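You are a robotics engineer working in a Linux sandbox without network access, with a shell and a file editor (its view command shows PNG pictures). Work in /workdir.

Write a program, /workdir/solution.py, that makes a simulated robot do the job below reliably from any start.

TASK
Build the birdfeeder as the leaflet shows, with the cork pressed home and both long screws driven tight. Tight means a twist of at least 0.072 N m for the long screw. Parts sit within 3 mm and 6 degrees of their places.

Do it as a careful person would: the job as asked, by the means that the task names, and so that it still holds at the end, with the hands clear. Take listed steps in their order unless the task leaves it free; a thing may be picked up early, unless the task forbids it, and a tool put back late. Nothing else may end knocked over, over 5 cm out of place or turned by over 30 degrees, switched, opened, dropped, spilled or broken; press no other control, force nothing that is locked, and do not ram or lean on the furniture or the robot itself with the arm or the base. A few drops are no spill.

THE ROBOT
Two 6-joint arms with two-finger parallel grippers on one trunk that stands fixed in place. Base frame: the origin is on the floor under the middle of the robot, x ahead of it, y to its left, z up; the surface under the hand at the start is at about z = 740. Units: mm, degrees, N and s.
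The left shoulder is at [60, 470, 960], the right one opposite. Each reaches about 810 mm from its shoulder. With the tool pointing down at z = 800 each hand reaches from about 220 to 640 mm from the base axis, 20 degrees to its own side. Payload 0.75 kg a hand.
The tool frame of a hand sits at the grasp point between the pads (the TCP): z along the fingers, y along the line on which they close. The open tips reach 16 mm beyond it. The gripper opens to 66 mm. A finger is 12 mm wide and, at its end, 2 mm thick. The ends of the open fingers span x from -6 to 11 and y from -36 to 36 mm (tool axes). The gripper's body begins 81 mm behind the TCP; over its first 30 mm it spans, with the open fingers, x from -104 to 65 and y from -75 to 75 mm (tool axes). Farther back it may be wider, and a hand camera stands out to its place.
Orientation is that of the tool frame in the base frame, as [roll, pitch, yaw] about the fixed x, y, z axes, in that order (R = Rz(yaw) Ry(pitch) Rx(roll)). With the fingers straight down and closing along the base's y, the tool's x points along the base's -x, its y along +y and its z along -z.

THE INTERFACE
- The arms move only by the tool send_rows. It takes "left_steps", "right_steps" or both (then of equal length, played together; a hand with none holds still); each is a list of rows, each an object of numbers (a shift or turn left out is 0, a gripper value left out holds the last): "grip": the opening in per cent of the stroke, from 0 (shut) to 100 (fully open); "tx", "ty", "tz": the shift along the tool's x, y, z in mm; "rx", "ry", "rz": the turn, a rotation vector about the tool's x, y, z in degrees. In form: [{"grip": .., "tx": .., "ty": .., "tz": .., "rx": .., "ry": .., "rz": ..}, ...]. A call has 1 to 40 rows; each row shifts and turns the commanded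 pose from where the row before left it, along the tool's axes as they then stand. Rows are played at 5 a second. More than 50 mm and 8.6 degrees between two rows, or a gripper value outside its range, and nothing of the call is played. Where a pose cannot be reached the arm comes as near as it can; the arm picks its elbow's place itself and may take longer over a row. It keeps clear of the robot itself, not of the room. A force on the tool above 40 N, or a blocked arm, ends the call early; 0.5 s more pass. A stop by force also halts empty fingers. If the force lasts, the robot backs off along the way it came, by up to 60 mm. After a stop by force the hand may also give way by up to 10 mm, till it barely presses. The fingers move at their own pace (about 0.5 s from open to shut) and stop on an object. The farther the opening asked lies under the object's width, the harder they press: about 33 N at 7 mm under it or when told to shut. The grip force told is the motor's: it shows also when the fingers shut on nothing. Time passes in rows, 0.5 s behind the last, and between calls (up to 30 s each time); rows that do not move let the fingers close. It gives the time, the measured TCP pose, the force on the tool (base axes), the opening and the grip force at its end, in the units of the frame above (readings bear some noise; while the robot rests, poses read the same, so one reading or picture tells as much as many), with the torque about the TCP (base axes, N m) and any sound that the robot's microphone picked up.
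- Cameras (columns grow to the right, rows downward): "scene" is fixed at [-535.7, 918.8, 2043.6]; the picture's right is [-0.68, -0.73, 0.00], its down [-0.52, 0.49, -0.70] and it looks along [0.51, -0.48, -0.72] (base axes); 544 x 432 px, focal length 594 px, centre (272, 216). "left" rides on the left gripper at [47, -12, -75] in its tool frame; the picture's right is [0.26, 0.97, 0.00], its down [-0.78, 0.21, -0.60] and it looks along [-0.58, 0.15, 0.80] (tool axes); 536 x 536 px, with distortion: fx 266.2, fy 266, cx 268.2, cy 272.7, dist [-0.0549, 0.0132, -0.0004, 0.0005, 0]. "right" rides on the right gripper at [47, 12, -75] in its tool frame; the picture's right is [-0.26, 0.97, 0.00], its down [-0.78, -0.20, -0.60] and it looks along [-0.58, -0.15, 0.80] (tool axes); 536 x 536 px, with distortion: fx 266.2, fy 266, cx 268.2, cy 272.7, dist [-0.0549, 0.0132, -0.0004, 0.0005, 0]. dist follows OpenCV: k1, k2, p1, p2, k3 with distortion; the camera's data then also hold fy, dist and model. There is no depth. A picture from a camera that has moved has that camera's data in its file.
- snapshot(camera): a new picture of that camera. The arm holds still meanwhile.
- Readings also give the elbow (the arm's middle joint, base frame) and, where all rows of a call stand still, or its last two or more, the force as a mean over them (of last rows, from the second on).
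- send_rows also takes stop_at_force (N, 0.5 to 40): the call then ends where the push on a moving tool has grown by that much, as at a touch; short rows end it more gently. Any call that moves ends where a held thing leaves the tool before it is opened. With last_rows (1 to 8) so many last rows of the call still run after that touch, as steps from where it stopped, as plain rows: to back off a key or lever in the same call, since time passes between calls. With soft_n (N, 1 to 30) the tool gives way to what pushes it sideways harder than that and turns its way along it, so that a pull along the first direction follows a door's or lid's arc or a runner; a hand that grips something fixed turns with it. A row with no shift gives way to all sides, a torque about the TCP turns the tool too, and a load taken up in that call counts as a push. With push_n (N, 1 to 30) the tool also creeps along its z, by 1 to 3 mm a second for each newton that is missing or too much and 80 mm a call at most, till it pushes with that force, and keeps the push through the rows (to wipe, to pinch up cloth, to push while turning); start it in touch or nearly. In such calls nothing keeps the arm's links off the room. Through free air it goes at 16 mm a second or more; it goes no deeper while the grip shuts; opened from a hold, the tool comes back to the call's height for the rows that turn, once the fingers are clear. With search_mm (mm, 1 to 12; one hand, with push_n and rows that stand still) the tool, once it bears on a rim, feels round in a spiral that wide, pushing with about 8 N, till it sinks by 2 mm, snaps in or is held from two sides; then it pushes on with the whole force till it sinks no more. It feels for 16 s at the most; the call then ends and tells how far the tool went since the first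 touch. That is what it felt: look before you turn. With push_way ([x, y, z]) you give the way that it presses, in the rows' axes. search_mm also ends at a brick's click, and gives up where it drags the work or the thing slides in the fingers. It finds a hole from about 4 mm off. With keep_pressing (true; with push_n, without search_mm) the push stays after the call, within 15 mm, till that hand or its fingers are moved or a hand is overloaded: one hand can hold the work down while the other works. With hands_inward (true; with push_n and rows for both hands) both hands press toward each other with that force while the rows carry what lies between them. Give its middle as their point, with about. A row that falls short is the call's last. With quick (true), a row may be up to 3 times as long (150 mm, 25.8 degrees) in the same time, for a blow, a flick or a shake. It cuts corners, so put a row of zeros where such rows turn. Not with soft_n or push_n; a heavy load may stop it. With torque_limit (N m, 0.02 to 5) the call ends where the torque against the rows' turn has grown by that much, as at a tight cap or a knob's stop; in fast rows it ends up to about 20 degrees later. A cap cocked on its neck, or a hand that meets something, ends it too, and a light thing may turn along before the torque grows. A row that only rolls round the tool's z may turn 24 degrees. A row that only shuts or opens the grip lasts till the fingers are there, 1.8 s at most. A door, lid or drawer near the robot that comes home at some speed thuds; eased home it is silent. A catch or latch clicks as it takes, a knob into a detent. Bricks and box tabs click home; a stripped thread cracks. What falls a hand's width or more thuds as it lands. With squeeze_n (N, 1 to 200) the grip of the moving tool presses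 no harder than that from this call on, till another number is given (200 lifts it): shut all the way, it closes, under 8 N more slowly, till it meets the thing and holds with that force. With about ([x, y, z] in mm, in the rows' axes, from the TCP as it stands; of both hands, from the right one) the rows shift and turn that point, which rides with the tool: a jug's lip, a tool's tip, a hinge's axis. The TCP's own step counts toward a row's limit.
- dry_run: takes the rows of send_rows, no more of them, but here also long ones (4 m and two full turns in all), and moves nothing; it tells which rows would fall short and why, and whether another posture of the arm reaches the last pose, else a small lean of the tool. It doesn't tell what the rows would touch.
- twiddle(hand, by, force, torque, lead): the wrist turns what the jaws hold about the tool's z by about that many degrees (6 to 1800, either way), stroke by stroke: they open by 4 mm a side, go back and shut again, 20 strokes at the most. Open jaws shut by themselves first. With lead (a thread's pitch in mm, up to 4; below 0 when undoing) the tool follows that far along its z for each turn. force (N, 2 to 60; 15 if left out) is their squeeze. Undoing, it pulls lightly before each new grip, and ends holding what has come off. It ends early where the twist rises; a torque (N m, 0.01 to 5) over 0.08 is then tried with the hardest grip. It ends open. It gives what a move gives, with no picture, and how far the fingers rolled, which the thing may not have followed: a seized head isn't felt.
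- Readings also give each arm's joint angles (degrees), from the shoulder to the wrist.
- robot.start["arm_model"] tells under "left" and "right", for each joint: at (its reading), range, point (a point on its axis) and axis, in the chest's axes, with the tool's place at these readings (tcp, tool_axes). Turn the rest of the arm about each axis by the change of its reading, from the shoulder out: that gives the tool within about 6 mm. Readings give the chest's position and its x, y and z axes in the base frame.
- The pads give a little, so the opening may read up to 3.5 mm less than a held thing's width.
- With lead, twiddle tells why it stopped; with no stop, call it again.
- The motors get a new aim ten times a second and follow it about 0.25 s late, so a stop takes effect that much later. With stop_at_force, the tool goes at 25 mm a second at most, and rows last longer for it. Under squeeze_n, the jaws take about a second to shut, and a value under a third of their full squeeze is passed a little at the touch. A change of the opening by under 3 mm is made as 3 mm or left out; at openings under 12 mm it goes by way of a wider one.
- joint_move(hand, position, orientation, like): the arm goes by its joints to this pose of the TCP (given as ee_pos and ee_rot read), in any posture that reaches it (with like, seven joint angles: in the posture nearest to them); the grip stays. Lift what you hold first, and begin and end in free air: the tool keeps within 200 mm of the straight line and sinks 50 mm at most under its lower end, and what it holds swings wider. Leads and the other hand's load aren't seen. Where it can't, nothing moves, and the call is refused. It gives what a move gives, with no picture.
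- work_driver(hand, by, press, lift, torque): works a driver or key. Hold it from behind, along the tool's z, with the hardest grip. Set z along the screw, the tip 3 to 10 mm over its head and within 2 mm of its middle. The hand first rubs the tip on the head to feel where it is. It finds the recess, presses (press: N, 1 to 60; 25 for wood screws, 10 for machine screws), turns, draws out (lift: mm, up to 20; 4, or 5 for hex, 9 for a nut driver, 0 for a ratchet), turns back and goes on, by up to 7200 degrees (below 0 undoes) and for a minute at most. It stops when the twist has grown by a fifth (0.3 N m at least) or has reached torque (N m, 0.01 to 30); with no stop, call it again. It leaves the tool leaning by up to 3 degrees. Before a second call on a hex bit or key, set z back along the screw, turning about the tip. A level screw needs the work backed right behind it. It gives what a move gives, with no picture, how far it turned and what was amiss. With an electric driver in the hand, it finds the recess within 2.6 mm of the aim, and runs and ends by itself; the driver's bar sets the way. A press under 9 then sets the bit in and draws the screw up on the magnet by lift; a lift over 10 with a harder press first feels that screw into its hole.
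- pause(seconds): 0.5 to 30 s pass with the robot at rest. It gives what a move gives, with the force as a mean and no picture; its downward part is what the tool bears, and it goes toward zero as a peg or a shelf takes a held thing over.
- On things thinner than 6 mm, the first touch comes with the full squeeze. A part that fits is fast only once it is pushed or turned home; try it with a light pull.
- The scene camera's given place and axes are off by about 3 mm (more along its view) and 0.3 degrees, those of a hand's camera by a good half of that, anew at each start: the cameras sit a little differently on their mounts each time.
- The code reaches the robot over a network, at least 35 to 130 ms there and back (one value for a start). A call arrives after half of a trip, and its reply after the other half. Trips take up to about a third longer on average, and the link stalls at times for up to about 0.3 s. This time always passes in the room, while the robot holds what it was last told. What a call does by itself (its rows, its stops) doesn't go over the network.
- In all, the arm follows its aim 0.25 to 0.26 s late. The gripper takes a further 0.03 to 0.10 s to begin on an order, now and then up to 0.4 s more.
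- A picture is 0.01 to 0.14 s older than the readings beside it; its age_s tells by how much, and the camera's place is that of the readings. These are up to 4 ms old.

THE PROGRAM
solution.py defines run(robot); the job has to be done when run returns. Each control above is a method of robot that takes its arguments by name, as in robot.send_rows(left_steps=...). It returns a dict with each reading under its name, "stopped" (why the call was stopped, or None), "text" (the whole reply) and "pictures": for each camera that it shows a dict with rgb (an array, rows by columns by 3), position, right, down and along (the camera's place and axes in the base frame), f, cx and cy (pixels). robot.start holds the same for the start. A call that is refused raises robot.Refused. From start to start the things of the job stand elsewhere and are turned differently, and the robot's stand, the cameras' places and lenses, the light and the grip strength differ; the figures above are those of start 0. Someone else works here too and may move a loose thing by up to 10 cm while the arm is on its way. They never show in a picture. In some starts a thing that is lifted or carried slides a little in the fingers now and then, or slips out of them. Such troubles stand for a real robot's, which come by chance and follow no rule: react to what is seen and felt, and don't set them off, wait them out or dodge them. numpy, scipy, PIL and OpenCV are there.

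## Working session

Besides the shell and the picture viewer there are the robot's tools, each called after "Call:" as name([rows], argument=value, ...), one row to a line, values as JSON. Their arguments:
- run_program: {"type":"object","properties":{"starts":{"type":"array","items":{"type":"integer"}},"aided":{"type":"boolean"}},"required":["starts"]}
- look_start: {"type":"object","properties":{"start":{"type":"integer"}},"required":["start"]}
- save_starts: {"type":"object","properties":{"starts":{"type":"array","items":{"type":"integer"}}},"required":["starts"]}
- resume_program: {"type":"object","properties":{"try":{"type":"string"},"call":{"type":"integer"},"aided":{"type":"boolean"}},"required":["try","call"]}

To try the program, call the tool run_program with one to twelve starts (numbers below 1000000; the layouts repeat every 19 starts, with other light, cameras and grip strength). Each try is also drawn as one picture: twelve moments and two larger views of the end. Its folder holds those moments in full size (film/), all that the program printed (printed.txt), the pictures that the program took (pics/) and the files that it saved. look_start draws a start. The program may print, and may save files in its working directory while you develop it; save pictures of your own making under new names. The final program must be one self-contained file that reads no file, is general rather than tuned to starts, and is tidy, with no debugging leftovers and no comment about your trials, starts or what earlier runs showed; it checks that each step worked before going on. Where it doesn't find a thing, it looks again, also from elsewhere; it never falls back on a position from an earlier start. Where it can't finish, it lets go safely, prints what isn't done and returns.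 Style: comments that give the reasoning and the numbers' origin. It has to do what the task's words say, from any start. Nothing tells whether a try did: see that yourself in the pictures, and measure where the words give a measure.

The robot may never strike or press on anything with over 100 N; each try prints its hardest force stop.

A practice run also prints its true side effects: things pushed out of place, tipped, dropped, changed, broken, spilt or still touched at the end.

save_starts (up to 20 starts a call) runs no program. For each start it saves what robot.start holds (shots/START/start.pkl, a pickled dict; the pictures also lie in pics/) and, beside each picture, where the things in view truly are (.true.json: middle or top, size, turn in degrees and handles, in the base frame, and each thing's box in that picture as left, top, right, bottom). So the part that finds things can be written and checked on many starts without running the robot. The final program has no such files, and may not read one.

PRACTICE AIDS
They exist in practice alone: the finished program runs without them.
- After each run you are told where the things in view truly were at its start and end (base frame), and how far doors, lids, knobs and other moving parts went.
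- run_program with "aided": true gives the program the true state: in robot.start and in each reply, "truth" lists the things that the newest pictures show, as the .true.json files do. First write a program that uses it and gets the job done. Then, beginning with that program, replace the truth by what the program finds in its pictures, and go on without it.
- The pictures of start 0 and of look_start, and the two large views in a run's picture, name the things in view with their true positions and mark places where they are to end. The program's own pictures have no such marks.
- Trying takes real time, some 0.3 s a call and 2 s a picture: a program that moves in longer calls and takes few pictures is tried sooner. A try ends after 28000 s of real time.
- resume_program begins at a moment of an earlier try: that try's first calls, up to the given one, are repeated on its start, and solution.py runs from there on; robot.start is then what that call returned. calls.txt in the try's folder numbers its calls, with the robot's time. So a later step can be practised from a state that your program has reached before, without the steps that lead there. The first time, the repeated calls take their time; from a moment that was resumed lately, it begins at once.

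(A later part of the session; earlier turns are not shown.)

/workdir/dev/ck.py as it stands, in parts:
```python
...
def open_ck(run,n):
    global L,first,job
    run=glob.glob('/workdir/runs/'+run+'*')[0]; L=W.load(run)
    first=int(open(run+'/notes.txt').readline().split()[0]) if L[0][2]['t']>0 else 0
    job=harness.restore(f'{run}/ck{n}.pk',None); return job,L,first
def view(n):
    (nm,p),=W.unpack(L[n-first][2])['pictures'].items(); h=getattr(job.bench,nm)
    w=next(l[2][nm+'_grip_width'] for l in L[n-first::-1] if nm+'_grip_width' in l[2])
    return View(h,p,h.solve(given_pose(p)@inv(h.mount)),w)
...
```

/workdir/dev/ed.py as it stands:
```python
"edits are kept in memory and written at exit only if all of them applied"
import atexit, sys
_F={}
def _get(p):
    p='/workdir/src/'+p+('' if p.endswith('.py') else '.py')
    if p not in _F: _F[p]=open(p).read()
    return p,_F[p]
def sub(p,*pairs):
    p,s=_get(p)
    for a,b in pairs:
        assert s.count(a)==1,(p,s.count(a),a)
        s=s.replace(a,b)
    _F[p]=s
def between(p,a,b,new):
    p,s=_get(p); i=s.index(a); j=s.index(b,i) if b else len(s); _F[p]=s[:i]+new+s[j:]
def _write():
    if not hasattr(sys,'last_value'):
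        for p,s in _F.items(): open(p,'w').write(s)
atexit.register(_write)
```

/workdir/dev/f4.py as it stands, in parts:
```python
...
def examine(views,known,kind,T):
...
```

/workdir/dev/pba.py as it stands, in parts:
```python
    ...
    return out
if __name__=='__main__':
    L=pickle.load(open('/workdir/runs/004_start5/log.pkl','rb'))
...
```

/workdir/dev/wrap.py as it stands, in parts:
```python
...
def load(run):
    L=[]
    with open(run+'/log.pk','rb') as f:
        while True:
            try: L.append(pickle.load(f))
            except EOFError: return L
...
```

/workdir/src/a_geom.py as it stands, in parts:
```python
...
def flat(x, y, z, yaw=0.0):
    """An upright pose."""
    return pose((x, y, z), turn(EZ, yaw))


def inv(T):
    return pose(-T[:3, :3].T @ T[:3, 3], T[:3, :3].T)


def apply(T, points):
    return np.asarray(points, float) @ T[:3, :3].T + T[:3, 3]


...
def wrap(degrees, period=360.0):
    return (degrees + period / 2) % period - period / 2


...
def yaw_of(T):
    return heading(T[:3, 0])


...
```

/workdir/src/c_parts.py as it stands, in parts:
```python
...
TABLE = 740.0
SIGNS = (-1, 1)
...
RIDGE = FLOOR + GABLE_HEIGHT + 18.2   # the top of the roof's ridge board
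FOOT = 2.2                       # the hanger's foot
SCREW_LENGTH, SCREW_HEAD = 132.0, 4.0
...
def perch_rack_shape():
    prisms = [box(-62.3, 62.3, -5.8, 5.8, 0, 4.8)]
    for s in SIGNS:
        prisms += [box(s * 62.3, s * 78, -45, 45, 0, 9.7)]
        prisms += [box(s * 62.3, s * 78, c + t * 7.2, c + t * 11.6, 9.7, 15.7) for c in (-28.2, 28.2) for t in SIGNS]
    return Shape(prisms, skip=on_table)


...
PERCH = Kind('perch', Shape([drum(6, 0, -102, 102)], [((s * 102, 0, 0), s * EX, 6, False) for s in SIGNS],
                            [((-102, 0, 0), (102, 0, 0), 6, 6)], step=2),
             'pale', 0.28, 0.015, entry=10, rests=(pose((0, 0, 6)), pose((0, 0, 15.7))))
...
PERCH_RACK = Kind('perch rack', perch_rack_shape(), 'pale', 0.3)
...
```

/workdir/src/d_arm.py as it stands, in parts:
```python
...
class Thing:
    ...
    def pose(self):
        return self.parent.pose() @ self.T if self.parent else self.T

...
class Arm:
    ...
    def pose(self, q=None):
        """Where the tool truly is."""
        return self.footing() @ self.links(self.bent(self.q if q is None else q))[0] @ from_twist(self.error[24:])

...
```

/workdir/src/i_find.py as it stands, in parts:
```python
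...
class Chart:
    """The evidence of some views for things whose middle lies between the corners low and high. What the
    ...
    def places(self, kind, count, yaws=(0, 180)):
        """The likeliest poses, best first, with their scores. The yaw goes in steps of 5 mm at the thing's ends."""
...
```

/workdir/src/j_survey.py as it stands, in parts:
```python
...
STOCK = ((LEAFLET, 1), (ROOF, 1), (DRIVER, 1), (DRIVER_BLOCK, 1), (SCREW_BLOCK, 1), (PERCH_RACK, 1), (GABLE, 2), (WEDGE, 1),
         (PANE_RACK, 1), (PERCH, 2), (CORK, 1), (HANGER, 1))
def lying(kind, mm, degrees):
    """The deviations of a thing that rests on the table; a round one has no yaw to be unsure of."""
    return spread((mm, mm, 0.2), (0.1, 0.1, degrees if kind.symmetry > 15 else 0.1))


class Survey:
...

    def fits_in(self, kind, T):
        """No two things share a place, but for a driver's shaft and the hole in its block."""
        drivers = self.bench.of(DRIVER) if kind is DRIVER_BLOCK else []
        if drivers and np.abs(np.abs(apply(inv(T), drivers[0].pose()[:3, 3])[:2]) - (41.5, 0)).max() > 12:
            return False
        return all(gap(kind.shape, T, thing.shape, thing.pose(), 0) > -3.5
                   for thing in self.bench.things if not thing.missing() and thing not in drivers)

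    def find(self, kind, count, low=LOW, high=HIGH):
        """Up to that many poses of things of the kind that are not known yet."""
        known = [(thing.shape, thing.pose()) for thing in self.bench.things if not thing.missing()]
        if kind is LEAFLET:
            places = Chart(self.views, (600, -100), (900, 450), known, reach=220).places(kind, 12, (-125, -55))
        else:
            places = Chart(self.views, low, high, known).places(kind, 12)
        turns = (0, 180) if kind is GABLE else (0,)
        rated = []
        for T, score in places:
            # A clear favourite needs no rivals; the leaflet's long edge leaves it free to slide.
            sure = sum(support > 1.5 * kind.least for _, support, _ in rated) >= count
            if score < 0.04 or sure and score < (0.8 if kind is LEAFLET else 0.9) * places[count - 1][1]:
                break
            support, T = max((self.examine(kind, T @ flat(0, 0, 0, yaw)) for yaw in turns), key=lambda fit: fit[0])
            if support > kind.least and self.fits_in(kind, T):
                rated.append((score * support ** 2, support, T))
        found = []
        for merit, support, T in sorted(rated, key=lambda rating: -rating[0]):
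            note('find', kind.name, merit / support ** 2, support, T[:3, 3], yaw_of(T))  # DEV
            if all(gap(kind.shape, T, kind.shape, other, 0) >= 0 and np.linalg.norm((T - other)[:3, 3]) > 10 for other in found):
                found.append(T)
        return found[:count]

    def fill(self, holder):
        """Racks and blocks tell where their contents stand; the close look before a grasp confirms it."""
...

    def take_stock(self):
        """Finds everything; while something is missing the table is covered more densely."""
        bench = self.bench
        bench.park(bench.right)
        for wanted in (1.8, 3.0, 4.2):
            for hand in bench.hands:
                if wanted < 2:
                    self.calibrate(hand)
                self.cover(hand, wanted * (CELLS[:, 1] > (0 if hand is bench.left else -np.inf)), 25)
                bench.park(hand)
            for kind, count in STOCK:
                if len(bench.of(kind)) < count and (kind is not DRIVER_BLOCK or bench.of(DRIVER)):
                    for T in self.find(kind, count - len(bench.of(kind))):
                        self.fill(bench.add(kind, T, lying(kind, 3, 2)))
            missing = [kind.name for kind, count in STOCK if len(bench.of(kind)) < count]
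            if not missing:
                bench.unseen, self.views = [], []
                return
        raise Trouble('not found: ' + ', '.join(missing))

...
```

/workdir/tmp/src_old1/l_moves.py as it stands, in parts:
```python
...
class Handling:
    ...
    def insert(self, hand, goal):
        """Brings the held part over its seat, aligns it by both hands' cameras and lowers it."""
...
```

View /workdir/tmp/a.png

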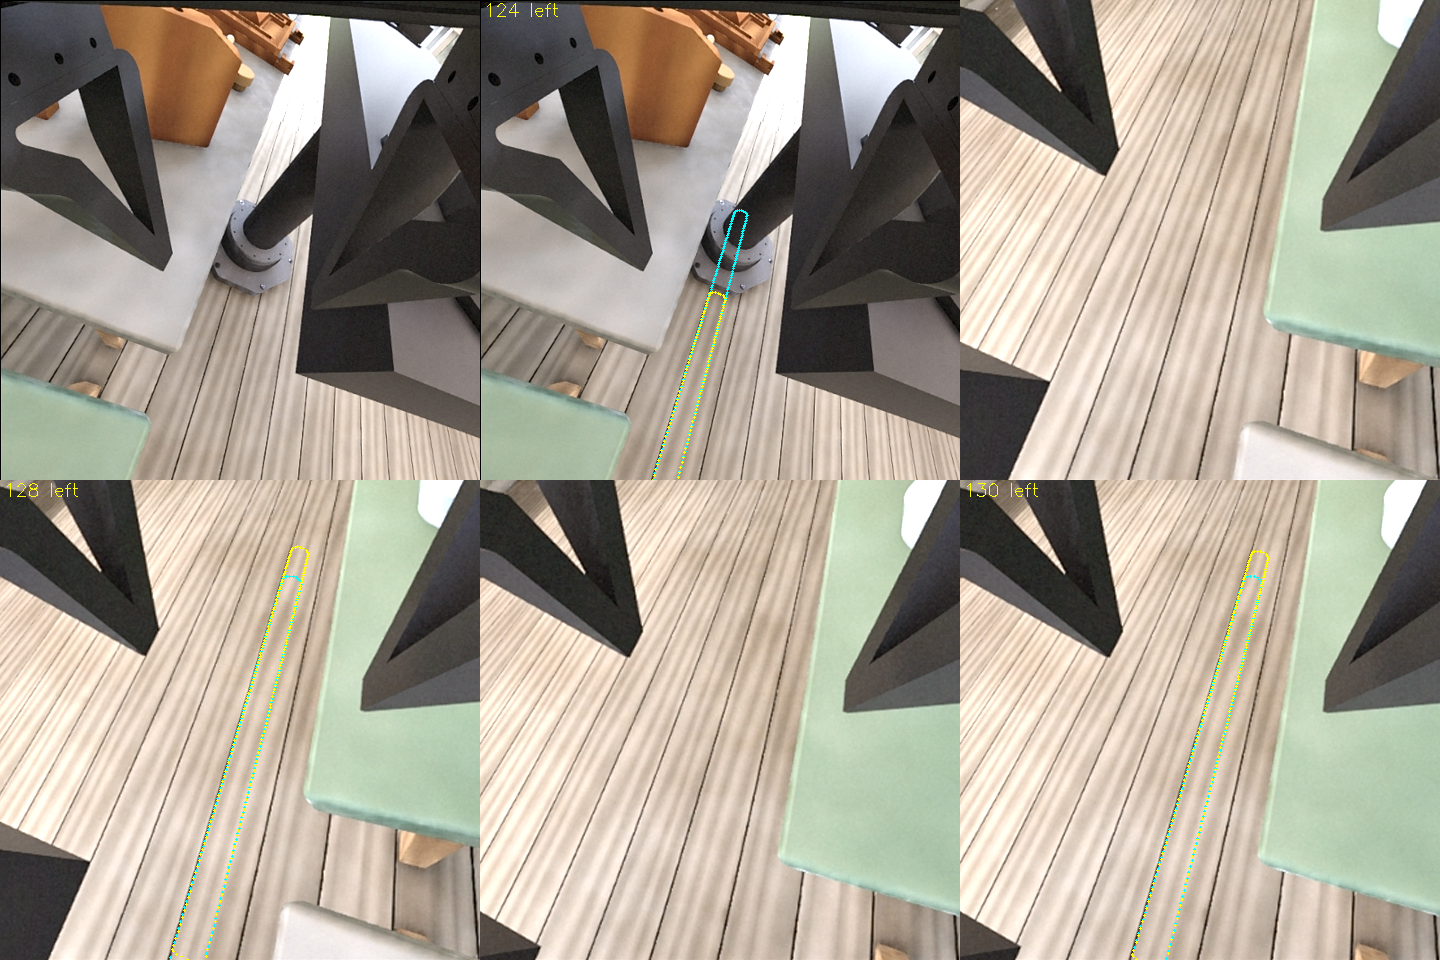

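```bash
cd /workdir; grep "find" runs/029_start69/notes.txt | cut -c1-150; for r in runs/028_* runs/029_*; do echo $r $(grep "find perch [0-9]" $r/notes.txt | head -3 | awk '{print $5,$6,$7,$8,$9,$10,"|"}'); done; ls runs/029_start80 runs/029_start80/pics | head -60; cat dev/harness.py; cat dev/sv.py
```

```text
 31   80 find leaflet 0.35 0.70 [657.3 132.1 740. ] -85.71
 31   80 find leaflet 0.31 0.71 [656.8 125.5 740. ] -86.03
 31   80 find leaflet 0.29 0.46 [649.7 238.2 740. ] -86.03
 31   80 find leaflet 0.31 0.38 [663.3 47. 740. ] -86.12
 31   80 find roof 0.27 0.62 [ 271.7 -350.  740. ] 70.41
 31   80 find driver 0.60 0.44 [ 474.3 -386.8 746. ] 88.83
 31   80 find driver block 0.23 0.44 [ 472.8 -428.2 740. ] 89.83
 31   80 find screw block 0.28 0.47 [ 478.7 -240.5 740. ] 90.27
 31   80 find perch rack 0.32 0.48 [267.2 238.1 740. ] 89.76
 31   80 find gable 0.29 0.60 [338.9 430.9 740. ] -107.25
 31   80 find gable 0.29 0.56 [467. 407.7 740. ] -68.89
 31   80 find wedge 0.49 0.58 [204.7 48.1 740. ] 91.34
 31   80 find pane rack 0.30 0.42 [437.6 211.9 740. ] 89.79
 31   80 find perch 0.60 0.33 [332.5 218.1 746. ] 85.80
 31   80 find perch 0.06 0.36 [561. 561.7 746. ] -0.16
 31   80 find perch 0.09 0.29 [620.5 562.6 755.7] 0.25
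 31   80 find perch 0.07 0.32 [338.1 559.7 755.7] -0.03
 31   80 find perch 0.07 0.30 [314.5 561.3 746. ] -0.03
 31   80 find cork 0.62 0.49 [227.8 -83.3 740. ] -0.00
 31   80 find hanger 0.14 0.37 [ 636.4 -258.1 740. ] 91.69
 31   80 find hanger 0.16 0.35 [291.5 255.3 740. ] 89.66
 31   80 find hanger 0.18 0.31 [ 519.6 -456.5 740. ] 89.59
 31   80 find hanger 0.18 0.27 [ 519.6 -436.3 740. ] 90.39
 31   80 find hanger 0.15 0.28 [334.2 230.4 740. ] 85.94
runs/028_start57 0.51 0.54 [213. 285. 746.] 89.14 | 0.61 0.47 [364.2 314.5 746. ] | 0.51 0.45 [212.7 268.1 746. ] |
runs/028_start59 0.37 0.55 [353. 290.3 755.7] 89.80 | 0.32 0.47 [353.2 265.9 755.7] 89.81 | 0.53 0.34 [255. 270.2 746. ] |
runs/028_start64 0.56 0.50 [412.2 291.2 746. ] | 0.54 0.40 [257.4 303.5 746. ] | 0.07 0.43 [182.5 85. 746. ] |
runs/028_start65 0.60 0.44 [271.2 216.6 746. ] | 0.63 0.33 [385.5 302.7 746. ] | 0.12 0.45 [192.5 545.8 746. ] |
runs/028_start66 0.59 0.52 [179.6 228. 746. ] | 0.57 0.45 [314.4 230.2 746. ] |
runs/028_start69 0.36 0.61 [294.1 241.1 755.7] 89.70 | 0.32 0.55 [295.6 224.3 755.7] 89.76 | 0.60 0.36 [332.4 218.6 746. ] |
runs/028_start71 0.50 0.32 [250.7 209.5 746. ] | 0.49 0.30 [375.4 245.3 746. ] | 0.14 0.39 [611.5 562.5 746. ] |
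runs/028_start72 0.63 0.39 [442.7 292.2 746. ] | 0.55 0.34 [274.3 337. 746. ] | 0.10 0.45 [179.8 409.9 746. ] |
runs/028_start73 0.56 0.44 [288.9 292.1 746. ] | 0.54 0.37 [425.5 275.5 746. ] | 0.15 0.42 [228.3 474.4 755.7] 89.56 |
runs/028_start74 0.59 0.48 [219.6 287.1 746. ] | 0.62 0.40 [391.3 301.4 746. ] | 0.10 0.43 [ 562.4 -334.7 746. |
runs/028_start75 0.54 0.41 [209.5 300.7 746. ] | 0.59 0.34 [335.7 301.8 746. ] | 0.06 0.42 [ 513. -395.8 746. |
runs/029_start57 0.49 0.54 [217.4 283.4 755.7] 89.16 | 0.60 0.46 [364.5 314.7 746. ] | 0.48 0.38 [213.6 284. 746. ] |
runs/029_start65 0.60 0.40 [270.9 215.3 746. ] | 0.62 0.34 [385.3 301.8 746. ] | 0.10 0.46 [192.2 547.4 746. ] |
runs/029_start66 0.59 0.50 [179.3 228. 746. ] | 0.59 0.43 [313.4 230.7 746. ] |
runs/029_start69 0.60 0.33 [332.5 218.1 746. ] | 0.06 0.36 [561. 561.7 746. ] | 0.09 0.29 [620.5 562.6 755.7] 0.25 |
runs/029_start71 0.49 0.32 [249.7 211.5 746. ] | 0.52 0.29 [375.4 245.8 746. ] | 0.14 0.34 [432.3 562.8 746. ] |
runs/029_start72 0.63 0.37 [442.8 292.9 746. ] | 0.56 0.35 [272.6 337.8 746. ] | 0.07 0.44 [233.3 460.1 755.7] 89.75 |
runs/029_start74 0.64 0.48 [218.7 286.3 746. ] | 0.63 0.41 [390.9 299.8 746. ] | 0.12 0.39 [174.3 483.7 746. ] |
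runs/029_start76 0.49 0.39 [213.6 282.6 746. ] | 0.54 0.35 [365.8 312.9 746. ] | 0.33 0.34 [212.9 224.5 746. ] |
runs/029_start78 0.26 0.57 [355. 334.2 755.7] 89.44 | 0.47 0.42 [258.6 268.5 746. ] | 0.08 0.49 [191.2 -26.4 746. ] |
runs/029_start79 0.60 0.48 [239.2 135.7 746. ] | 0.27 0.38 [349.4 186.4 755.7] 90.11 | 0.17 0.37 [618.5 564. 746. ] |
runs/029_start80 0.56 0.45 [464.2 293.3 746. ] | 0.08 0.34 [208.3 582.6 746. ] | 0.09 0.30 [231.5 568.1 746. ] |
runs/029_start80:
calls.txt
ck121.pk
ck124.pk
ck128.pk
ck130.pk
ck132.pk
ck134.pk
ck136.pk
ck138.pk
ck140.pk
ck142.pk
ck31.pk
ck60.pk
ck80.pk
ck95.pk
film
film.png
fits.pk
log.pk
notes.txt
pics
printed.txt
solution.py

runs/029_start80/pics:
000_left.json
000_left.png
000_right.json
000_right.png
000_scene.json
000_scene.png
006_left.json
006_left.png
009_left.json
009_left.png
012_left.json
012_left.png
014_left.json
014_left.png
017_left.json
017_left.png
019_left.json
019_left.png
022_left.json
022_left.png
026_right.json
026_right.png
028_right.json
028_right.png
031_right.json
031_right.png
033_right.json
033_right.png
036_right.json
036_right.png
038_right.json
038_right.png
045_right.json
045_right.png
"dev only: runs the job with logging and checkpoints; tmp/resume.txt names a checkpoint to go on from"
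import sys, os, pickle, time, traceback, json
sys.path.insert(0,'/workdir/dev')
import sol, wrap as W
import numpy as np
def consts():
    C={}
    for n,v in vars(sol).items():
        if isinstance(v,sol.Kind): C[n]=v; C[n+'.shape']=v.shape
    return C
class Pk(pickle.Pickler):
    def __init__(s,f,robot): super().__init__(f); s.ids={id(v):n for n,v in consts().items()}; s.ids[id(robot)]='robot'
    def persistent_id(s,o): return s.ids.get(id(o))
class Un(pickle.Unpickler):
    def __init__(s,f,robot): super().__init__(f); s.C=dict(consts(),robot=robot)
    def persistent_load(s,n): return s.C[n]
def save(job,what):
    r=job.bench.robot; sol.note('=====',what); views=job.survey.views; job.survey.views=[]
    shapes=[h.shapes for h in job.bench.hands]
    for h in job.bench.hands: h.shapes={}
    with open(f'ck{r.n}.pk','wb') as f: Pk(f,r).dump(job)
    for h,s in zip(job.bench.hands,shapes): h.shapes=s
    job.survey.views=views
    stop=cfg().get('stop'); ctypes.CDLL('libc.so.6').malloc_trim(0)
    if open('notes.txt').read().count('TROUBLE')>=cfg().get('troubles',99): raise Stop
    if stop and stop in what: raise Stop
class Stop(BaseException): pass
def cfg():
    try: return json.load(open('/workdir/tmp/cfg.json'))
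    except Exception: return {}
def restore(path,robot):
    with open(path,'rb') as f: job=Un(f,robot).load()
    for h in job.bench.hands: h.__dict__.setdefault('played',0)
    return job
import fcntl, ctypes
_find=sol.Survey.find
def find(s,*a,**k):
    with open('/workdir/tmp/lock%d'%(os.getpid()%2),'w') as f:
        try: return _find(s,*a,**k)
        finally: ctypes.CDLL('libc.so.6').malloc_trim(0)
sol.Survey.find=find
def run(robot,main=None):
    robot=W.Log(robot); sol.CLOCK[0]=robot; sol.NOTEF[0]=open('notes.txt','w'); sol.CHECK[0]=save; sol.FITF[0]=open('fits.pk','wb'); t0=time.time(); c0=time.process_time()
    ck=cfg().get('resume')
    if ck and robot.start['t']>0:
        def when(c):
            n=c.split('ck')[-1][:-3]
            return next(float(l.split()[1]) for l in open('/workdir/runs/'+c.split('/')[0]+'/notes.txt') if l.split()[0]==n)
        ck=min(ck,key=lambda c:abs(when(c)-robot.start['t'])) if isinstance(ck,list) else ck; print('resumed',ck)
        job=restore('/workdir/runs/'+ck,robot); robot.n=int(ck.split('ck')[-1][:-3])
        if 'stage' in cfg(): job.stage=cfg()['stage']
        exec(cfg().get('patch',''),vars(sol),{'job':job})
    else: job=sol.Job(robot)
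    try: (main or (lambda j: j.run() if hasattr(j,'run') else j.build()))(job)
    except Stop: print('stopped by cfg')
    except Exception: print(traceback.format_exc()[-900:])
    print('calls',robot.n,'sim %.0f real %.0f cpu %.0f'%(robot.last['t'],time.time()-t0,time.process_time()-c0),'MB',__import__('resource').getrusage(0).ru_maxrss//1024)
exec(open('/workdir/dev/lib.py').read())
sys.path.insert(0,'/workdir/dev')
from wrap import *
LAY=pickle.load(open('/workdir/tmp/lay.pkl','rb'))
NAMES={'feeder base':BASE,'seed wedge':WEDGE,'feeder gable':GABLE,'clear pane':PANE,'feeder perch':PERCH,'green feeder roof':ROOF,'feeder hanger':HANGER,'filler cork':CORK,'long screw':SCREW,'electric cross screwdriver':DRIVER,'cross screwdriver':HAND_DRIVER}
def truths(tr):
    out=[]
    for t in tr:
        k=NAMES.get(t['name'])
        if k is None: continue
        z={PERCH:t['centre'][2],DRIVER:746,HAND_DRIVER:740}.get(k,t['foot_top_z'][0])
        out.append((k,flat(*t['centre'][:2],z,t['yaw'])))
    P=np.mean([T[:3,3] for k,T in out if k is PANE],0); sx,sy=round((P[0]-490)/50)*50,round((P[1]-265)/50)*50
    out+=[(PANE_RACK,flat(490+sx,265+sy,740,-90)),(PERCH_RACK,flat(320+sx,290+sy,740,-90)),(SCREW_BLOCK,flat(530+sx,-185+sy,740,-90)),(DRIVER_BLOCK,flat(530+sx,-374.3+sy,740,-90))]
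    return out
def layout(run): return int(run.rstrip('/').split('start')[-1])%19
def views_of(run,n=None):
    r=Replay(run); b=Bench(r); V=[]
    for l in r.L:
        if l[0]=='snapshot':
            (nm,p),=unpack(l[2])['pictures'].items(); h=getattr(b,nm)
            V.append((h,p,h.solve(given_pose(p)@inv(h.mount))))
    return b,V[:n]
```

```bash
cd /workdir; cat dev/wrap.py | head -60; cat dev/sol.py; ls runs | wc -l; for r in runs/02*; do echo -n "$r:$(ls $r | grep -c '^ck') "; done; python - <<'E'
import pickle
L=pickle.load(open('/workdir/tmp/lay.pkl','rb')); print(type(L), len(L)); print(L[4][:3] if isinstance(L,(list,dict)) else L)
E
```

```text
"dev only: logs every call; pictures as png"
import pickle, time, cv2, numpy as np
def _pack(r):
    r=dict(r)
    if r.get('pictures'):
        r['pictures']={c:dict(p,rgb=cv2.imencode('.png',np.asarray(p['rgb']),[cv2.IMWRITE_PNG_COMPRESSION,1])[1].tobytes()) for c,p in r['pictures'].items()}
    return r
def unpack(r):
    r=dict(r)
    if r.get('pictures'):
        r['pictures']={c:dict(p,rgb=cv2.imdecode(np.frombuffer(p['rgb'],np.uint8),1)) for c,p in r['pictures'].items()}
    return r
class Log:
    def __init__(s,robot):
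        s.robot=robot; s.Refused=robot.Refused; s.start=robot.start; s.f=open('log.pk','wb'); s.n=0; s.last=robot.start; s.real=0; s.t0=time.time()
        pickle.dump(('start',{},_pack(robot.start)),s.f)
    def __getattr__(s,n):
        def f(**k):
            t=time.time(); s.n+=1
            try: r=getattr(s.robot,n)(**k)
            except s.Refused as e:
                pickle.dump((n,k,{'refused':str(e)}),s.f); s.f.flush(); raise
            s.real+=time.time()-t
            pickle.dump((n,k,_pack(r)),s.f); s.f.flush()
            if 'left_ee_pos' in r: s.last=r
            return r
        return f
def load(run):
    L=[]
    with open(run+'/log.pk','rb') as f:
        while True:
            try: L.append(pickle.load(f))
            except EOFError: return L
class Replay:
    class Refused(Exception): pass
    class End(BaseException): pass
    def __init__(s,run,until=None): s.L=load(run); s.start=unpack(s.L[0][2]); s.n=0; s.until=until or len(s.L)-1; s.last=s.start
    def __getattr__(s,n):
        def f(**k):
            if s.n<s.until and s.L[s.n+1][0]!=n:
                if n=='joint_move': return unpack(s.last)
                if s.L[s.n+1][0]=='joint_move': s.n+=1
            if s.n>=s.until or s.L[s.n+1][0]!=n: raise s.End(f'{s.n} wanted {n}')
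            s.n+=1; r=s.L[s.n][2]
            if 'refused' in r: raise s.Refused(r['refused'])
            if 'left_ee_pos' in r: s.last=r
            return unpack(r)
        return f
exec(open('/workdir/dev/lib.py').read())
67
runs/020_start20:8 runs/021_start20:4 runs/022_start20:3 runs/023_start20:0 runs/024_start20:3 runs/025_start20:4 runs/026_start20:4 runs/027_start38:0 runs/027_start39:21 runs/027_start41:23 runs/027_start42:22 runs/027_start43:23 runs/027_start44:18 runs/027_start45:10 runs/027_start48:23 runs/027_start49:21 runs/027_start51:20 runs/028_start57:19 runs/028_start59:23 runs/028_start64:22 runs/028_start65:22 runs/028_start66:2 runs/028_start69:6 runs/028_start71:9 runs/028_start72:22 runs/028_start73:18 runs/028_start74:16 runs/028_start75:18 runs/029_start57:24 runs/029_start65:22 runs/029_start66:5 runs/029_start69:15 runs/029_start71:20 runs/029_start72:20 runs/029_start74:21 runs/029_start76:23 runs/029_start78:18 runs/029_start79:23 runs/029_start80:14 <class 'dict'> 19
[{'name': 'feeder base', 'centre': [511.0, 14.0, 754.0], 'size': [220.0, 215.0, 28.0], 'yaw': 29.0, 'tilt': 0, 'foot_top_z': [740.0, 768.0], 'box': [85, 154, 240, 312]}, {'name': 'seed wedge', 'centre': [309.0, 90.0, 756.0], 'size': [118.0, 40.0, 32.0], 'yaw': -73.0, 'tilt': 0, 'foot_top_z': [740.0, 772.0], 'box': [163, 94, 263, 140]}, {'name': 'feeder gable', 'centre': [456.0, 488.0, 790.0], 'size': [18.0, 100.0, 100.0], 'yaw': -81.0, 'tilt': 0, 'foot_top_z': [740.0, 840.0], 'box': [425, 240, 481, 296]}]
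```

```bash
cd /workdir; cat src/d_arm.py | sed -n 1,120p
```

```text
# ----------------------------------------------------------------------------
# Belief: one Kalman filter over the arms' hidden errors and the poses of all things.
# ----------------------------------------------------------------------------
class Belief:
    """Each member owns a block of the state and has locate(): its pose in the room, and how a change
    of the state twists that pose (in the room's axes)."""
    SIZE = 204  # two arms of 30 numbers, and up to 24 things of 6

    def __init__(self):
        self.P = np.zeros((self.SIZE, self.SIZE))
        self.members, self.used = [], 0

    def enter(self, member, deviations):
        member.block = slice(self.used, self.used + len(deviations))
        self.used += len(deviations)
        self.members.append(member)
        self.reset(member.block, deviations)

    def reset(self, block, deviations):
        self.P[block, :] = self.P[:, block] = 0
        self.loosen(block, deviations)

    def loosen(self, block, deviations):
        self.P[block, block] += np.diag(np.square(deviations)) if np.ndim(deviations) == 1 else deviations

    def state(self):
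        return self.P.copy(), [member.estimate() for member in self.members]

    def restore(self, state):
        self.P = state[0].copy()
        for member, estimate in zip(self.members, state[1]):
            member.estimate(estimate)

    def relative(self, a, b):
        """b's pose in a's frame (the room's if a is None), and how the state twists it in b's own axes."""
        T, J = b.locate()
        Ta, Ja = a.locate() if a else (np.eye(4), 0)
        return inv(Ta) @ T, adjoint(inv(T)) @ (J - Ja)

    def doubt(self, a, b):
        G = self.relative(a, b)[1]
        return G @ self.P @ G.T

    def learn(self, a, b, T, weight, pull=0.0):
        """Takes in that b's pose in a's frame is T, twisted by what solves weight @ twist = pull."""
        total = np.zeros(self.SIZE)
        for _ in range(3):
            now, G = self.relative(a, b)
            PG = self.P @ G.T
            gain = PG @ np.linalg.inv(np.eye(6) + weight @ G @ PG)
            step = gain @ (pull + weight @ (to_twist(inv(now) @ T) + G @ total)) - total
            total += step
            for member in self.members:
                member.nudge(step[member.block])
            if np.abs((G @ step)[3:]).max() < 0.3 * DEG:
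                break
        self.P -= gain @ weight @ PG.T
        self.P = (self.P + self.P.T) / 2


class Thing:
    """Its pose is kept in its parent's frame: the room (None), a hand, or the thing that it sits in."""

    def __init__(self, belief, kind, T, deviations, parent=None):
        self.belief, self.kind, self.shape, self.T, self.parent = belief, kind, kind.shape, T, parent
        self.seat = None     # its place in the base's frame, once it sits there
        self.home = None     # the rack or block that it was taken from, and its pose in that
        self.lost = False
        belief.enter(self, deviations)

    def nudge(self, step):
        if step.any():
            self.T = self.T @ from_twist(step)

    def estimate(self, T=None):
        self.T = self.T if T is None else T
        return self.T

    def carriers(self):
        """Itself, and all that it rests in."""
        return [self] + (self.parent.carriers() if isinstance(self.parent, Thing) else [self.parent])

    def missing(self):
        return any(isinstance(carrier, Thing) and carrier.lost for carrier in self.carriers())

    def pose(self):
        return self.parent.pose() @ self.T if self.parent else self.T

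    def locate(self):
        T, J = self.parent.locate() if self.parent else (np.eye(4), np.zeros((6, Belief.SIZE)))
        T = T @ self.T
        J[:, self.block] += adjoint(T)
        return T, J

    def pass_to(self, parent, deviations):
        """Changes the parent and keeps the pose, which the change disturbs by about the deviations."""
        self.T, G = self.belief.relative(parent, self)
        P = self.belief.P
        P[self.block, :] = G @ P
        P[:, self.block] = P @ G.T
        self.parent = parent
        self.belief.loosen(self.block, deviations)

    def put(self, parent, T, deviations):
        self.parent, self.T = parent, T
        self.belief.reset(self.block, deviations)


# ----------------------------------------------------------------------------
# The arms. Link lengths and joint ranges are those of robot.start["arm_model"].
# ----------------------------------------------------------------------------
UPPER_ARM, FOREARM, WRIST = np.array([60.0, 0, 300]), 300.0, 199.8
LOWEST, HIGHEST = np.array([-175, -104, 2, -175, 8, -175]), np.array([175, 70, 178, 175, 126, 175])
REACH = 604.0  # of the wrist from the shoulder, with the arm all but stretched
TIP = np.array([3.5, 0, 16])  # the middle of the fingers' ends
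OPENING = 66.0

# The gripper in the tool frame, from the task's figures and from its outline in the hand cameras.
```

```bash
cd /workdir; cat > dev/fd.py <<'E'
"python dev/fd.py RUN... : the finder on the logged survey views, against the truth"
import sys; sys.path.insert(0,'/workdir/dev')
import ck, sol, glob, pickle, time, re
from sol import *
LAY=pickle.load(open('/workdir/tmp/lay.pkl','rb'))
NAMES={'feeder base':BASE,'seed wedge':WEDGE,'feeder gable':GABLE,'clear pane':PANE,'feeder perch':PERCH,'green feeder roof':ROOF,'feeder hanger':HANGER,'filler cork':CORK,'long screw':SCREW,'electric cross screwdriver':DRIVER,'cross screwdriver':HAND_DRIVER}
def truths(tr):
    out=[]
    for t in tr:
        k=NAMES.get(t['name'])
        if k is None: continue
        z={PERCH:t['centre'][2],DRIVER:746,HAND_DRIVER:740}.get(k,t['foot_top_z'][0])
        out.append((k,flat(*t['centre'][:2],z,t['yaw'])))
    P=np.mean([T[:3,3] for k,T in out if k is PANE],0); sx,sy=round((P[0]-490)/50)*50,round((P[1]-265)/50)*50
    out+=[(PANE_RACK,flat(490+sx,265+sy,740,-90)),(PERCH_RACK,flat(320+sx,290+sy,740,-90)),(SCREW_BLOCK,flat(530+sx,-185+sy,740,-90)),(DRIVER_BLOCK,flat(530+sx,-374.3+sy,740,-90))]
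    return out
def survey(run):
    n=min(int(re.findall(r'ck(\d+)',p)[0]) for p in glob.glob(f'/workdir/runs/{run}/ck*.pk'))
    job,L,first=ck.open_ck(run,n); s=job.survey
    s.views=[ck.view(k) for k in range(1,n+1) if L[k][0]=='snapshot']
    b=job.bench; b.things=b.things[:1]; b.belief.members=b.belief.members[:3]; b.belief.used=66
    return job,s,b,truths(LAY[int(run.split('start')[1])%19])
def near(tr,kind,T):
    c=[(np.linalg.norm((U-T)[:2,3]),U) for k,U in tr if k is kind]
    return min(c,key=lambda x:x[0]) if c else (0,T)
if __name__=='__main__':
  for run in sys.argv[1:]:
    job,s,b,tr=survey(run); rows=[]; t0=time.time()
    def note(*a):
        if a[0]=='find': rows.append(a)
    sol.note=note
    for k,v in list(vars(sol).items()):
        if hasattr(v,'__globals__'): v.__globals__['note']=note
    s.find.__func__.__globals__['note']=note
    s.list_stock()
    bad=[]
    for t in b.things:
        if t.kind in (LEAFLET,PANE,SCREW,HAND_DRIVER): continue
        d,U=near(tr,t.kind,t.pose()); dy=wrap(yaw_of(t.pose())-yaw_of(U),t.kind.symmetry) if t.kind is not GABLE else wrap(yaw_of(t.pose())-yaw_of(U),180)
        if d>20 or abs((U-t.pose())[2,3])>3 or t.kind is not CORK and abs(dy)>6: bad.append(f'BAD {t.kind.name} {d:.0f} dz {(t.pose()-U)[2,3]:.0f} dyaw {dy:.0f}')
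    bad+=[f'MISSING {k.name}' for k,c in STOCK if len(b.of(k))<c]
    print(run,len(s.views),'%.0fs'%(time.time()-t0),*bad,flush=True)
    K={k.name:k for k,_ in STOCK}
    with open('/workdir/tmp/fd.txt','a') as f:
        for a in rows:
            d,U=near(tr,K[a[1]],pose(a[4])); print(run,a[1].replace(' ','_'),'%.3f %.3f %.0f'%(a[2],a[3],d),*np.rint(a[4]).astype(int),round(a[5]),*a[6:],file=f)
E
cat > tmp/e.py <<'E'
exec(open('dev/ed.py').read())
sub('j_survey.py',('''    def take_stock(self):
        """Finds everything; while''','''    def list_stock(self):
        """Adds what the views show of the things still missing; returns the names of the rest."""
        bench = self.bench
        for kind, count in STOCK:
            if len(bench.of(kind)) < count and (kind is not DRIVER_BLOCK or bench.of(DRIVER)):
                for T in self.find(kind, count - len(bench.of(kind))):
                    self.fill(bench.add(kind, T, lying(kind, 3, 2)))
        return [kind.name for kind, count in STOCK if len(bench.of(kind)) < count]

    def take_stock(self):
        """Finds everything; while'''),
('''            for kind, count in STOCK:
                if len(bench.of(kind)) < count and (kind is not DRIVER_BLOCK or bench.of(DRIVER)):
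                    for T in self.find(kind, count - len(bench.of(kind))):
                        self.fill(bench.add(kind, T, lying(kind, 3, 2)))
            missing = [kind.name for kind, count in STOCK if len(bench.of(kind)) < count]
''','''            missing = self.list_stock()
'''))
E
python tmp/e.py; cat dev/lib.py; rm -f tmp/fd.txt; python dev/fd.py 029_start80 029_start69; cat tmp/fd.txt | grep perch
```

```text
import os
os.environ.setdefault('OMP_NUM_THREADS','1'); os.environ.setdefault('OPENBLAS_NUM_THREADS','1')
import glob, pickle, time, sys
for _f in sorted(glob.glob('/workdir/src/*.py')):
    exec(compile(open(_f).read(), _f, 'exec'))
np.set_printoptions(precision=2, suppress=True, linewidth=170)
cv2.setNumThreads(1)
def overlay(view, items, scale=2, rot=True, label=''):
    "items: (shape, T in camera frame, screens, colour)"
    im=np.clip(view.image,0,255).astype(np.uint8)[:,:,::-1]
    im=cv2.resize(im,None,fx=scale,fy=scale,interpolation=cv2.INTER_CUBIC)
    for shape,T,screens,col in items:
        rows=view.visible(shape,T,screens)
        if len(rows):
            for u,v in (view.lens.project(apply(T,rows[:,:3]))+.5)*scale-.5:
                im[min(int(round(v)),im.shape[0]-1),min(int(round(u)),im.shape[1]-1)]=col
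    if rot: im=im[::-1,::-1].copy()
    cv2.putText(im,label,(3,14),0,0.5,(0,255,255),1)
    return im
def sheet(ims,cols,out):
    ims=list(ims)
    H=max(i.shape[0] for i in ims);W=max(i.shape[1] for i in ims)
    ims=[cv2.copyMakeBorder(i,0,H-i.shape[0],0,W-i.shape[1],0) for i in ims]
    while len(ims)%cols: ims.append(ims[0]*0)
    cv2.imwrite(out,np.vstack([np.hstack(ims[i:i+cols]) for i in range(0,len(ims),cols)]))
def tw(T):
    t=to_twist(T); return np.r_[t[:3],t[3:]/DEG]
def sds(P):
    t=np.sqrt(np.diag(P)); return np.r_[t[:3],t[3:]/DEG]
def scatter(sets,label='',W=300,H=240):
    im=np.full((H,W,3),255,np.uint8); X=np.concatenate([s[0] for s in sets]); Y=np.concatenate([s[1] for s in sets])
    x0,x1,y0,y1=X.min(),X.max()+1e-6,Y.min(),Y.max()+1e-6
    for x,y,c in sets:
        for a,b in zip(x,y): cv2.circle(im,(int(5+(a-x0)/(x1-x0)*(W-10)),int(H-5-(b-y0)/(y1-y0)*(H-25))),2,c,-1)
    cv2.putText(im,'%s x%.2f..%.2f y%.2f..%.2f'%(label,x0,x1,y0,y1),(2,12),0,.4,(0,0,0)); cv2.rectangle(im,(0,0),(W-1,H-1),(150,150,150)); return im

NOTEF=[None]; CLOCK=[None]
def note(*a):
    c=CLOCK[0]
    line=('%3d %4.0f '%(c.n,c.last['t']) if c else '')+' '.join(np.array2string(x,precision=1 if np.abs(x).max()>20 else 2,separator=' ').replace('  ',' ') if isinstance(x,np.ndarray) else '%.2f'%x if isinstance(x,float) else str(x) for x in a)
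    if NOTEF[0]: NOTEF[0].write(line+'\n'); NOTEF[0].flush()
    else: print(line)
DOWN_T=pose(axes=DOWN)
CHECK=[None]
def checkpoint(job,what):
    if CHECK[0]: CHECK[0](job,what)
FITF=[None]
def record(back,*a):
    if FITF[0]: pickle.dump((CLOCK[0].n-back,)+a,FITF[0]); FITF[0].flush()
029_start80 13 24s BAD perch 321 dz -10 dyaw 0
029_start69 13 24s BAD perch 408 dz 0 dyaw -87
029_start80 perch_rack 0.307 0.469 2 371 292 740 90
029_start80 perch 0.560 0.441 4 464 294 746 93
029_start80 perch 0.082 0.333 321 209 583 746 90
029_start80 perch 0.092 0.297 315 232 585 746 90
029_start80 perch 0.057 0.358 222 233 483 746 90
029_start80 perch 0.056 0.345 243 233 507 746 90
029_start80 perch 0.069 0.303 294 212 555 746 90
029_start80 perch 0.054 0.285 218 197 454 756 91
029_start69 perch_rack 0.325 0.478 3 267 238 740 90
029_start69 perch 0.601 0.325 5 333 218 746 86
029_start69 perch 0.065 0.359 408 561 562 746 0
029_start69 perch 0.093 0.283 445 621 563 756 0
029_start69 perch 0.066 0.318 323 342 560 756 0
029_start69 perch 0.067 0.305 322 314 561 746 0
```

```bash
cd /workdir; cat > tmp/t.py <<'E'
import sys; sys.path.insert(0,'/workdir/dev')
from fd import *
for run in sys.argv[1:]:
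    job,s,b,tr=survey(run)
    S=sol.Survey.find.__globals__
    s.list_stock(); b.things=[t for t in b.things if t.kind not in (PERCH,CORK,HANGER)]
    known=[(t.shape,t.pose()) for t in b.things]
    rack,=b.of(PERCH_RACK)
    print(run,[ (np.round(U[:3,3]),round(yaw_of(U))) for k,U in tr if k is PERCH], rack.pose()[:3,3])
    for T,score in Chart(s.views,LOW,HIGH,known).places(PERCH,5):
        sup,U=s.examine(PERCH,T)
        print('  ',T[:3,3],round(yaw_of(T)),'%.2f %.2f'%(score,sup),U[:3,3],s.fits_in(PERCH,U),apply(inv(rack.pose()),U[:3,3]))
E
python tmp/t.py 029_start80 029_start69 029_start57 029_start79 2>&1 | grep -v "^find"
```

```text
029_start80 [(array([341., 290., 756.]), -90), (array([463., 290., 746.]), -88)] [371.05 291.75 740.  ]
   [464. 292. 746.] 94 0.56 0.44 [464.11 293.63 746.  ] True [  1.15 -93.07   6.  ]
   [341. 304. 746.] 91 0.35 0.56 [341.52 301.63 746.  ] False [10.11 29.46  6.  ]
   [341. 268. 746.] 91 0.31 0.43 [342.48 269.27 746.  ] False [-22.25  28.75   6.  ]
   [341. 226. 746.] 88 0.23 0.35 [342.73 225.91 746.  ] False [-65.62  28.84   6.  ]
   [227. 583. 746.] 85 0.09 0.30 [231.7  585.04 746.  ] True [294.36 137.07   6.  ]
029_start69 [(array([336., 221., 746.]), -93), (array([299., 240., 756.]), -90)] [267.18 238.14 740.  ]
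   [332. 217. 746.] 85 0.60 0.33 [332.54 218.11 746.  ] True [-19.75 -65.45   6.  ]
   [296. 253. 746.] 91 0.38 0.61 [294.9  252.02 746.  ] False [ 14.   -27.67   6.  ]
   [296. 214. 746.] 91 0.34 0.54 [294.97 216.49 746.  ] False [-21.53 -27.89   6.  ]
   [296. 175. 746.] 91 0.24 0.42 [294.86 177.79 746.  ] False [-60.23 -27.94   6.  ]
   [707. 583. 746.] 0 0.10 0.22 [703.15 583.77 746.  ] True [ 347.49 -434.49    6.  ]
029_start57 [(array([215., 283., 746.]), -91), (array([368., 313., 746.]), -92)] [267.05 291.14 740.  ]
   [365. 313. 746.] 88 0.60 0.46 [364.54 314.73 746.  ] True [ 23.3  -97.56   6.  ]
   [212. 271. 746.] 88 0.49 0.46 [212.62 277.13 746.  ] True [-13.85  54.47   6.  ]
   [212. 226. 746.] 88 0.36 0.35 [212.   226.23 746.  ] True [-64.75  55.24   6.  ]
   [218. 172. 746.] 94 0.18 0.21 [216.26 173.12 746.  ] True [-117.88   51.14    6.  ]
   [203. 169. 746.] 82 0.16 0.19 [207.8  168.11 746.  ] True [-122.86   59.6     6.  ]
029_start79 [(array([239., 136., 746.]), -105), (array([349., 240., 756.]), -90)] [320.21 240.27 740.  ]
   [239. 133. 746.] 74 0.60 0.51 [238.87 135.81 746.  ] True [-104.53   81.24    6.  ]
   [350. 256. 746.] 91 0.38 0.60 [348.27 253.68 746.  ] False [ 13.44 -28.05   6.  ]
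   [350. 214. 746.] 91 0.32 0.47 [348.87 216.26 746.  ] False [-23.98 -28.68   6.  ]
   [350.  184.  755.7] 91 0.27 0.38 [349.3  185.89 755.7 ] True [-54.35 -29.15  15.7 ]
   [662. 565. 746.] 0 0.17 0.35 [661.05 564.15 746.  ] True [ 324.21 -340.53    6.  ]
```

```bash
cd /workdir; cat > tmp/e.py <<'E'
exec(open('dev/ed.py').read())
sub('c_parts.py',('''for c in (-28.2, 28.2) for t in SIGNS]''','''for c in (-SLOT, SLOT) for t in SIGNS]'''),
('''FOOT = 2.2  ''','''SLOT = 28.2                      # the perch rack's slots lie this far from its middle
FOOT = 2.2  '''))
sub('j_survey.py',('''    def fits_in(self, kind, T):''','''    def rested(self, kind, T):
        """Views from above hardly tell a perch's height, but its place does: along a slot of the rack it lies in that."""
        for rack in self.bench.of(PERCH_RACK) if kind is PERCH else []:
            x, y = apply(inv(rack.pose()), T[:3, 3])[:2]
            if abs(x) < 70 and abs(abs(y) - SLOT) < 12 and abs(wrap(yaw_of(T) - yaw_of(rack.pose()), 180)) < 8:
                return rack.pose() @ flat(x, math.copysign(SLOT, y)) @ kind.rests[1]
        return flat(*T[:2, 3], TABLE, yaw_of(T)) @ kind.rests[0]

    def fits_in(self, kind, T):'''),
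('''self.examine(kind, T @ flat(0, 0, 0, yaw)) for yaw in turns), key=lambda fit: fit[0])
''','''self.examine(kind, self.rested(kind, T) @ flat(0, 0, 0, yaw)) for yaw in turns), key=lambda fit: fit[0])
            T = self.rested(kind, T)
'''))
E
python tmp/e.py; grep -n "def flat" -A4 src/a_geom.py; rm -f tmp/fd.txt; A=$(cd runs; ls -d 027_* 028_* 029_* | grep -v 027_start38); (python dev/fd.py $(echo $A | cut -d' ' -f1-15) > tmp/f1.txt 2>&1 &) ; python dev/fd.py $(echo $A | cut -d' ' -f16-) > tmp/f2.txt 2>&1; sleep 20; cat tmp/f1.txt tmp/f2.txt
```

```text
29:def flat(x, y, z, yaw=0.0):
30-    """An upright pose."""
31-    return pose((x, y, z), turn(EZ, yaw))
32-
33-
Traceback (most recent call last):
  File "/workdir/dev/fd.py", line 35, in <module>
    s.list_stock()
    ~~~~~~~~~~~~^^
  File "/workdir/src/j_survey.py", line 179, in list_stock
    for T in self.find(kind, count - len(bench.of(kind))):
             ~~~~~~~~~^^^^^^^^^^^^^^^^^^^^^^^^^^^^^^^^^^^
  File "/workdir/dev/harness.py", line 40, in find
    try: return _find(s,*a,**k)
                ~~~~~^^^^^^^^^^
  File "/workdir/src/j_survey.py", line 148, in find
    support, T = max((self.examine(kind, self.rested(kind, T) @ flat(0, 0, 0, yaw)) for yaw in turns), key=lambda fit: fit[0])
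                 ~~~^^^^^^^^^^^^^^^^^^^^^^^^^^^^^^^^^^^^^^^^^^^^^^^^^^^^^^^^^^^^^^^^^^^^^^^^^^^^^^^^^^^^^^^^^^^^^^^^^^^^^^^^^^
  File "/workdir/src/j_survey.py", line 148, in <genexpr>
    support, T = max((self.examine(kind, self.rested(kind, T) @ flat(0, 0, 0, yaw)) for yaw in turns), key=lambda fit: fit[0])
                      ~~~~~~~~~~~~^^^^^^^^^^^^^^^^^^^^^^^^^^^^^^^^^^^^^^^^^^^^^^^^^
  File "/workdir/src/j_survey.py", line 112, in examine
    match = view.match(kind.shape, expected, np.diag(spread((4, 4, 1.5), (0.4, 0.4, 3)) ** 2), screens)
  File "/workdir/src/e_view.py", line 208, in match
    fits = [self.refine(shape, start, few, expected, prior, (2, 1.3, 0.8)) for start in starts]
            ~~~~~~~~~~~^^^^^^^^^^^^^^^^^^^^^^^^^^^^^^^^^^^^^^^^^^^^^^^^^^^
  File "/workdir/src/e_view.py", line 188, in refine
    return Match(T, H, pull - H @ step, shown / max(edges.share.sum(), 1e-6) / self.arm.clarity, 4 * shown)
                                                                               ^^^^^^^^^^^^^^^^
AttributeError: 'Hand' object has no attribute 'clarity'
028_start71 14 22s
028_start72 15 19s
028_start73 14 22s
028_start74 14 24s
028_start75 14 21s
029_start57 14 17s
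029_start65 14 24s
029_start66 14 21s
Traceback (most recent call last):
  File "/workdir/dev/fd.py", line 35, in <module>
    s.list_stock()
    ~~~~~~~~~~~~^^
  File "/workdir/src/j_survey.py", line 179, in list_stock
    for T in self.find(kind, count - len(bench.of(kind))):
             ~~~~~~~~~^^^^^^^^^^^^^^^^^^^^^^^^^^^^^^^^^^^
  File "/workdir/dev/harness.py", line 40, in find
    try: return _find(s,*a,**k)
                ~~~~~^^^^^^^^^^
  File "/workdir/src/j_survey.py", line 148, in find
    support, T = max((self.examine(kind, self.rested(kind, T) @ flat(0, 0, 0, yaw)) for yaw in turns), key=lambda fit: fit[0])
                 ~~~^^^^^^^^^^^^^^^^^^^^^^^^^^^^^^^^^^^^^^^^^^^^^^^^^^^^^^^^^^^^^^^^^^^^^^^^^^^^^^^^^^^^^^^^^^^^^^^^^^^^^^^^^^
  File "/workdir/src/j_survey.py", line 148, in <genexpr>
    support, T = max((self.examine(kind, self.rested(kind, T) @ flat(0, 0, 0, yaw)) for yaw in turns), key=lambda fit: fit[0])
                                         ~~~~~~~~~~~^^^^^^^^^
  File "/workdir/src/j_survey.py", line 123, in rested
    return rack.pose() @ flat(x, math.copysign(SLOT, y)) @ kind.rests[1]
                         ~~~~^^^^^^^^^^^^^^^^^^^^^^^^^^^
TypeError: flat() missing 1 required positional argument: 'z'
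```

```bash
cd /workdir; sed -i 's/flat(x, math.copysign(SLOT, y)) @/flat(x, math.copysign(SLOT, y), 0) @/' src/j_survey.py; sed -i "s/for h in job.bench.hands: h.__dict__.setdefault('played',0)/for h in job.bench.hands: h.__dict__.setdefault('played',0); h.__dict__.setdefault('clarity',1.0)/" dev/harness.py
rm -f tmp/fd.txt; A=$(cd runs; ls -d 027_* 028_* 029_* | grep -v 027_start38); (python dev/fd.py $(echo $A | cut -d' ' -f1-15) > tmp/f1.txt 2>&1 &) ; python dev/fd.py $(echo $A | cut -d' ' -f16-) > tmp/f2.txt 2>&1; sleep 10; cat tmp/f1.txt tmp/f2.txt; python - <<'E'
import collections
R=collections.defaultdict(list)
for l in open('/workdir/tmp/fd.txt'):
    a=l.split(); R[a[1]].append((float(a[2]),float(a[3]),float(a[4]),a[0]))
for k,v in R.items():
    t=[x for x in v if x[2]<20]; f=[x for x in v if x[2]>120]
    print(k,'true n',len(t),'score',sorted(x[0] for x in t)[:4],'sup',sorted(x[1] for x in t)[:3],'| false n',len(f),[(x[0],x[1]) for x in sorted(f,key=lambda x:-x[0]*x[1]**2)[:4]])
E
```

```text
027_start39 14 18s
027_start41 14 26s
027_start42 13 25s
027_start43 14 21s
027_start44 14 23s
027_start45 14 18s
027_start48 14 32s
027_start49 13 18s
027_start51 14 21s
028_start57 14 19s
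028_start59 14 20s
028_start64 14 18s
028_start65 14 26s
028_start66 14 22s
028_start69 14 23s
028_start71 14 22s
028_start72 15 20s
028_start73 14 22s
028_start74 14 25s
028_start75 14 23s
029_start57 14 19s
029_start65 14 27s
029_start66 14 22s
029_start69 13 24s
029_start71 14 23s
029_start72 14 20s
029_start74 14 24s
029_start76 14 26s
029_start78 14 20s BAD perch 26 dz -0 dyaw -0
029_start79 14 18s
029_start80 13 22s
leaflet true n 151 score [0.219, 0.234, 0.24, 0.242] sup [0.302, 0.312, 0.312] | false n 0 []
roof true n 34 score [0.135, 0.171, 0.201, 0.247] sup [0.458, 0.469, 0.494] | false n 0 []
driver true n 31 score [0.125, 0.153, 0.169, 0.28] sup [0.334, 0.351, 0.379] | false n 0 []
driver_block true n 32 score [0.14, 0.152, 0.155, 0.161] sup [0.381, 0.395, 0.395] | false n 0 []
screw_block true n 31 score [0.24, 0.243, 0.256, 0.264] sup [0.391, 0.426, 0.426] | false n 17 [(0.131, 0.435), (0.15, 0.398), (0.122, 0.418), (0.18, 0.322)]
perch_rack true n 31 score [0.299, 0.304, 0.307, 0.318] sup [0.446, 0.469, 0.478] | false n 0 []
gable true n 66 score [0.123, 0.134, 0.143, 0.158] sup [0.329, 0.411, 0.479] | false n 0 []
wedge true n 31 score [0.358, 0.365, 0.409, 0.465] sup [0.44, 0.496, 0.517] | false n 0 []
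pane_rack true n 33 score [0.1, 0.104, 0.222, 0.224] sup [0.341, 0.363, 0.419] | false n 0 []
perch true n 69 score [0.265, 0.274, 0.289, 0.298] sup [0.283, 0.297, 0.312] | false n 62 [(0.158, 0.431), (0.151, 0.421), (0.172, 0.393), (0.183, 0.379)]
cork true n 31 score [0.338, 0.341, 0.373, 0.39] sup [0.417, 0.417, 0.424] | false n 0 []
hanger true n 31 score [0.142, 0.144, 0.16, 0.163] sup [0.356, 0.366, 0.375] | false n 13 [(0.203, 0.421), (0.184, 0.306), (0.216, 0.282), (0.156, 0.309)]
```

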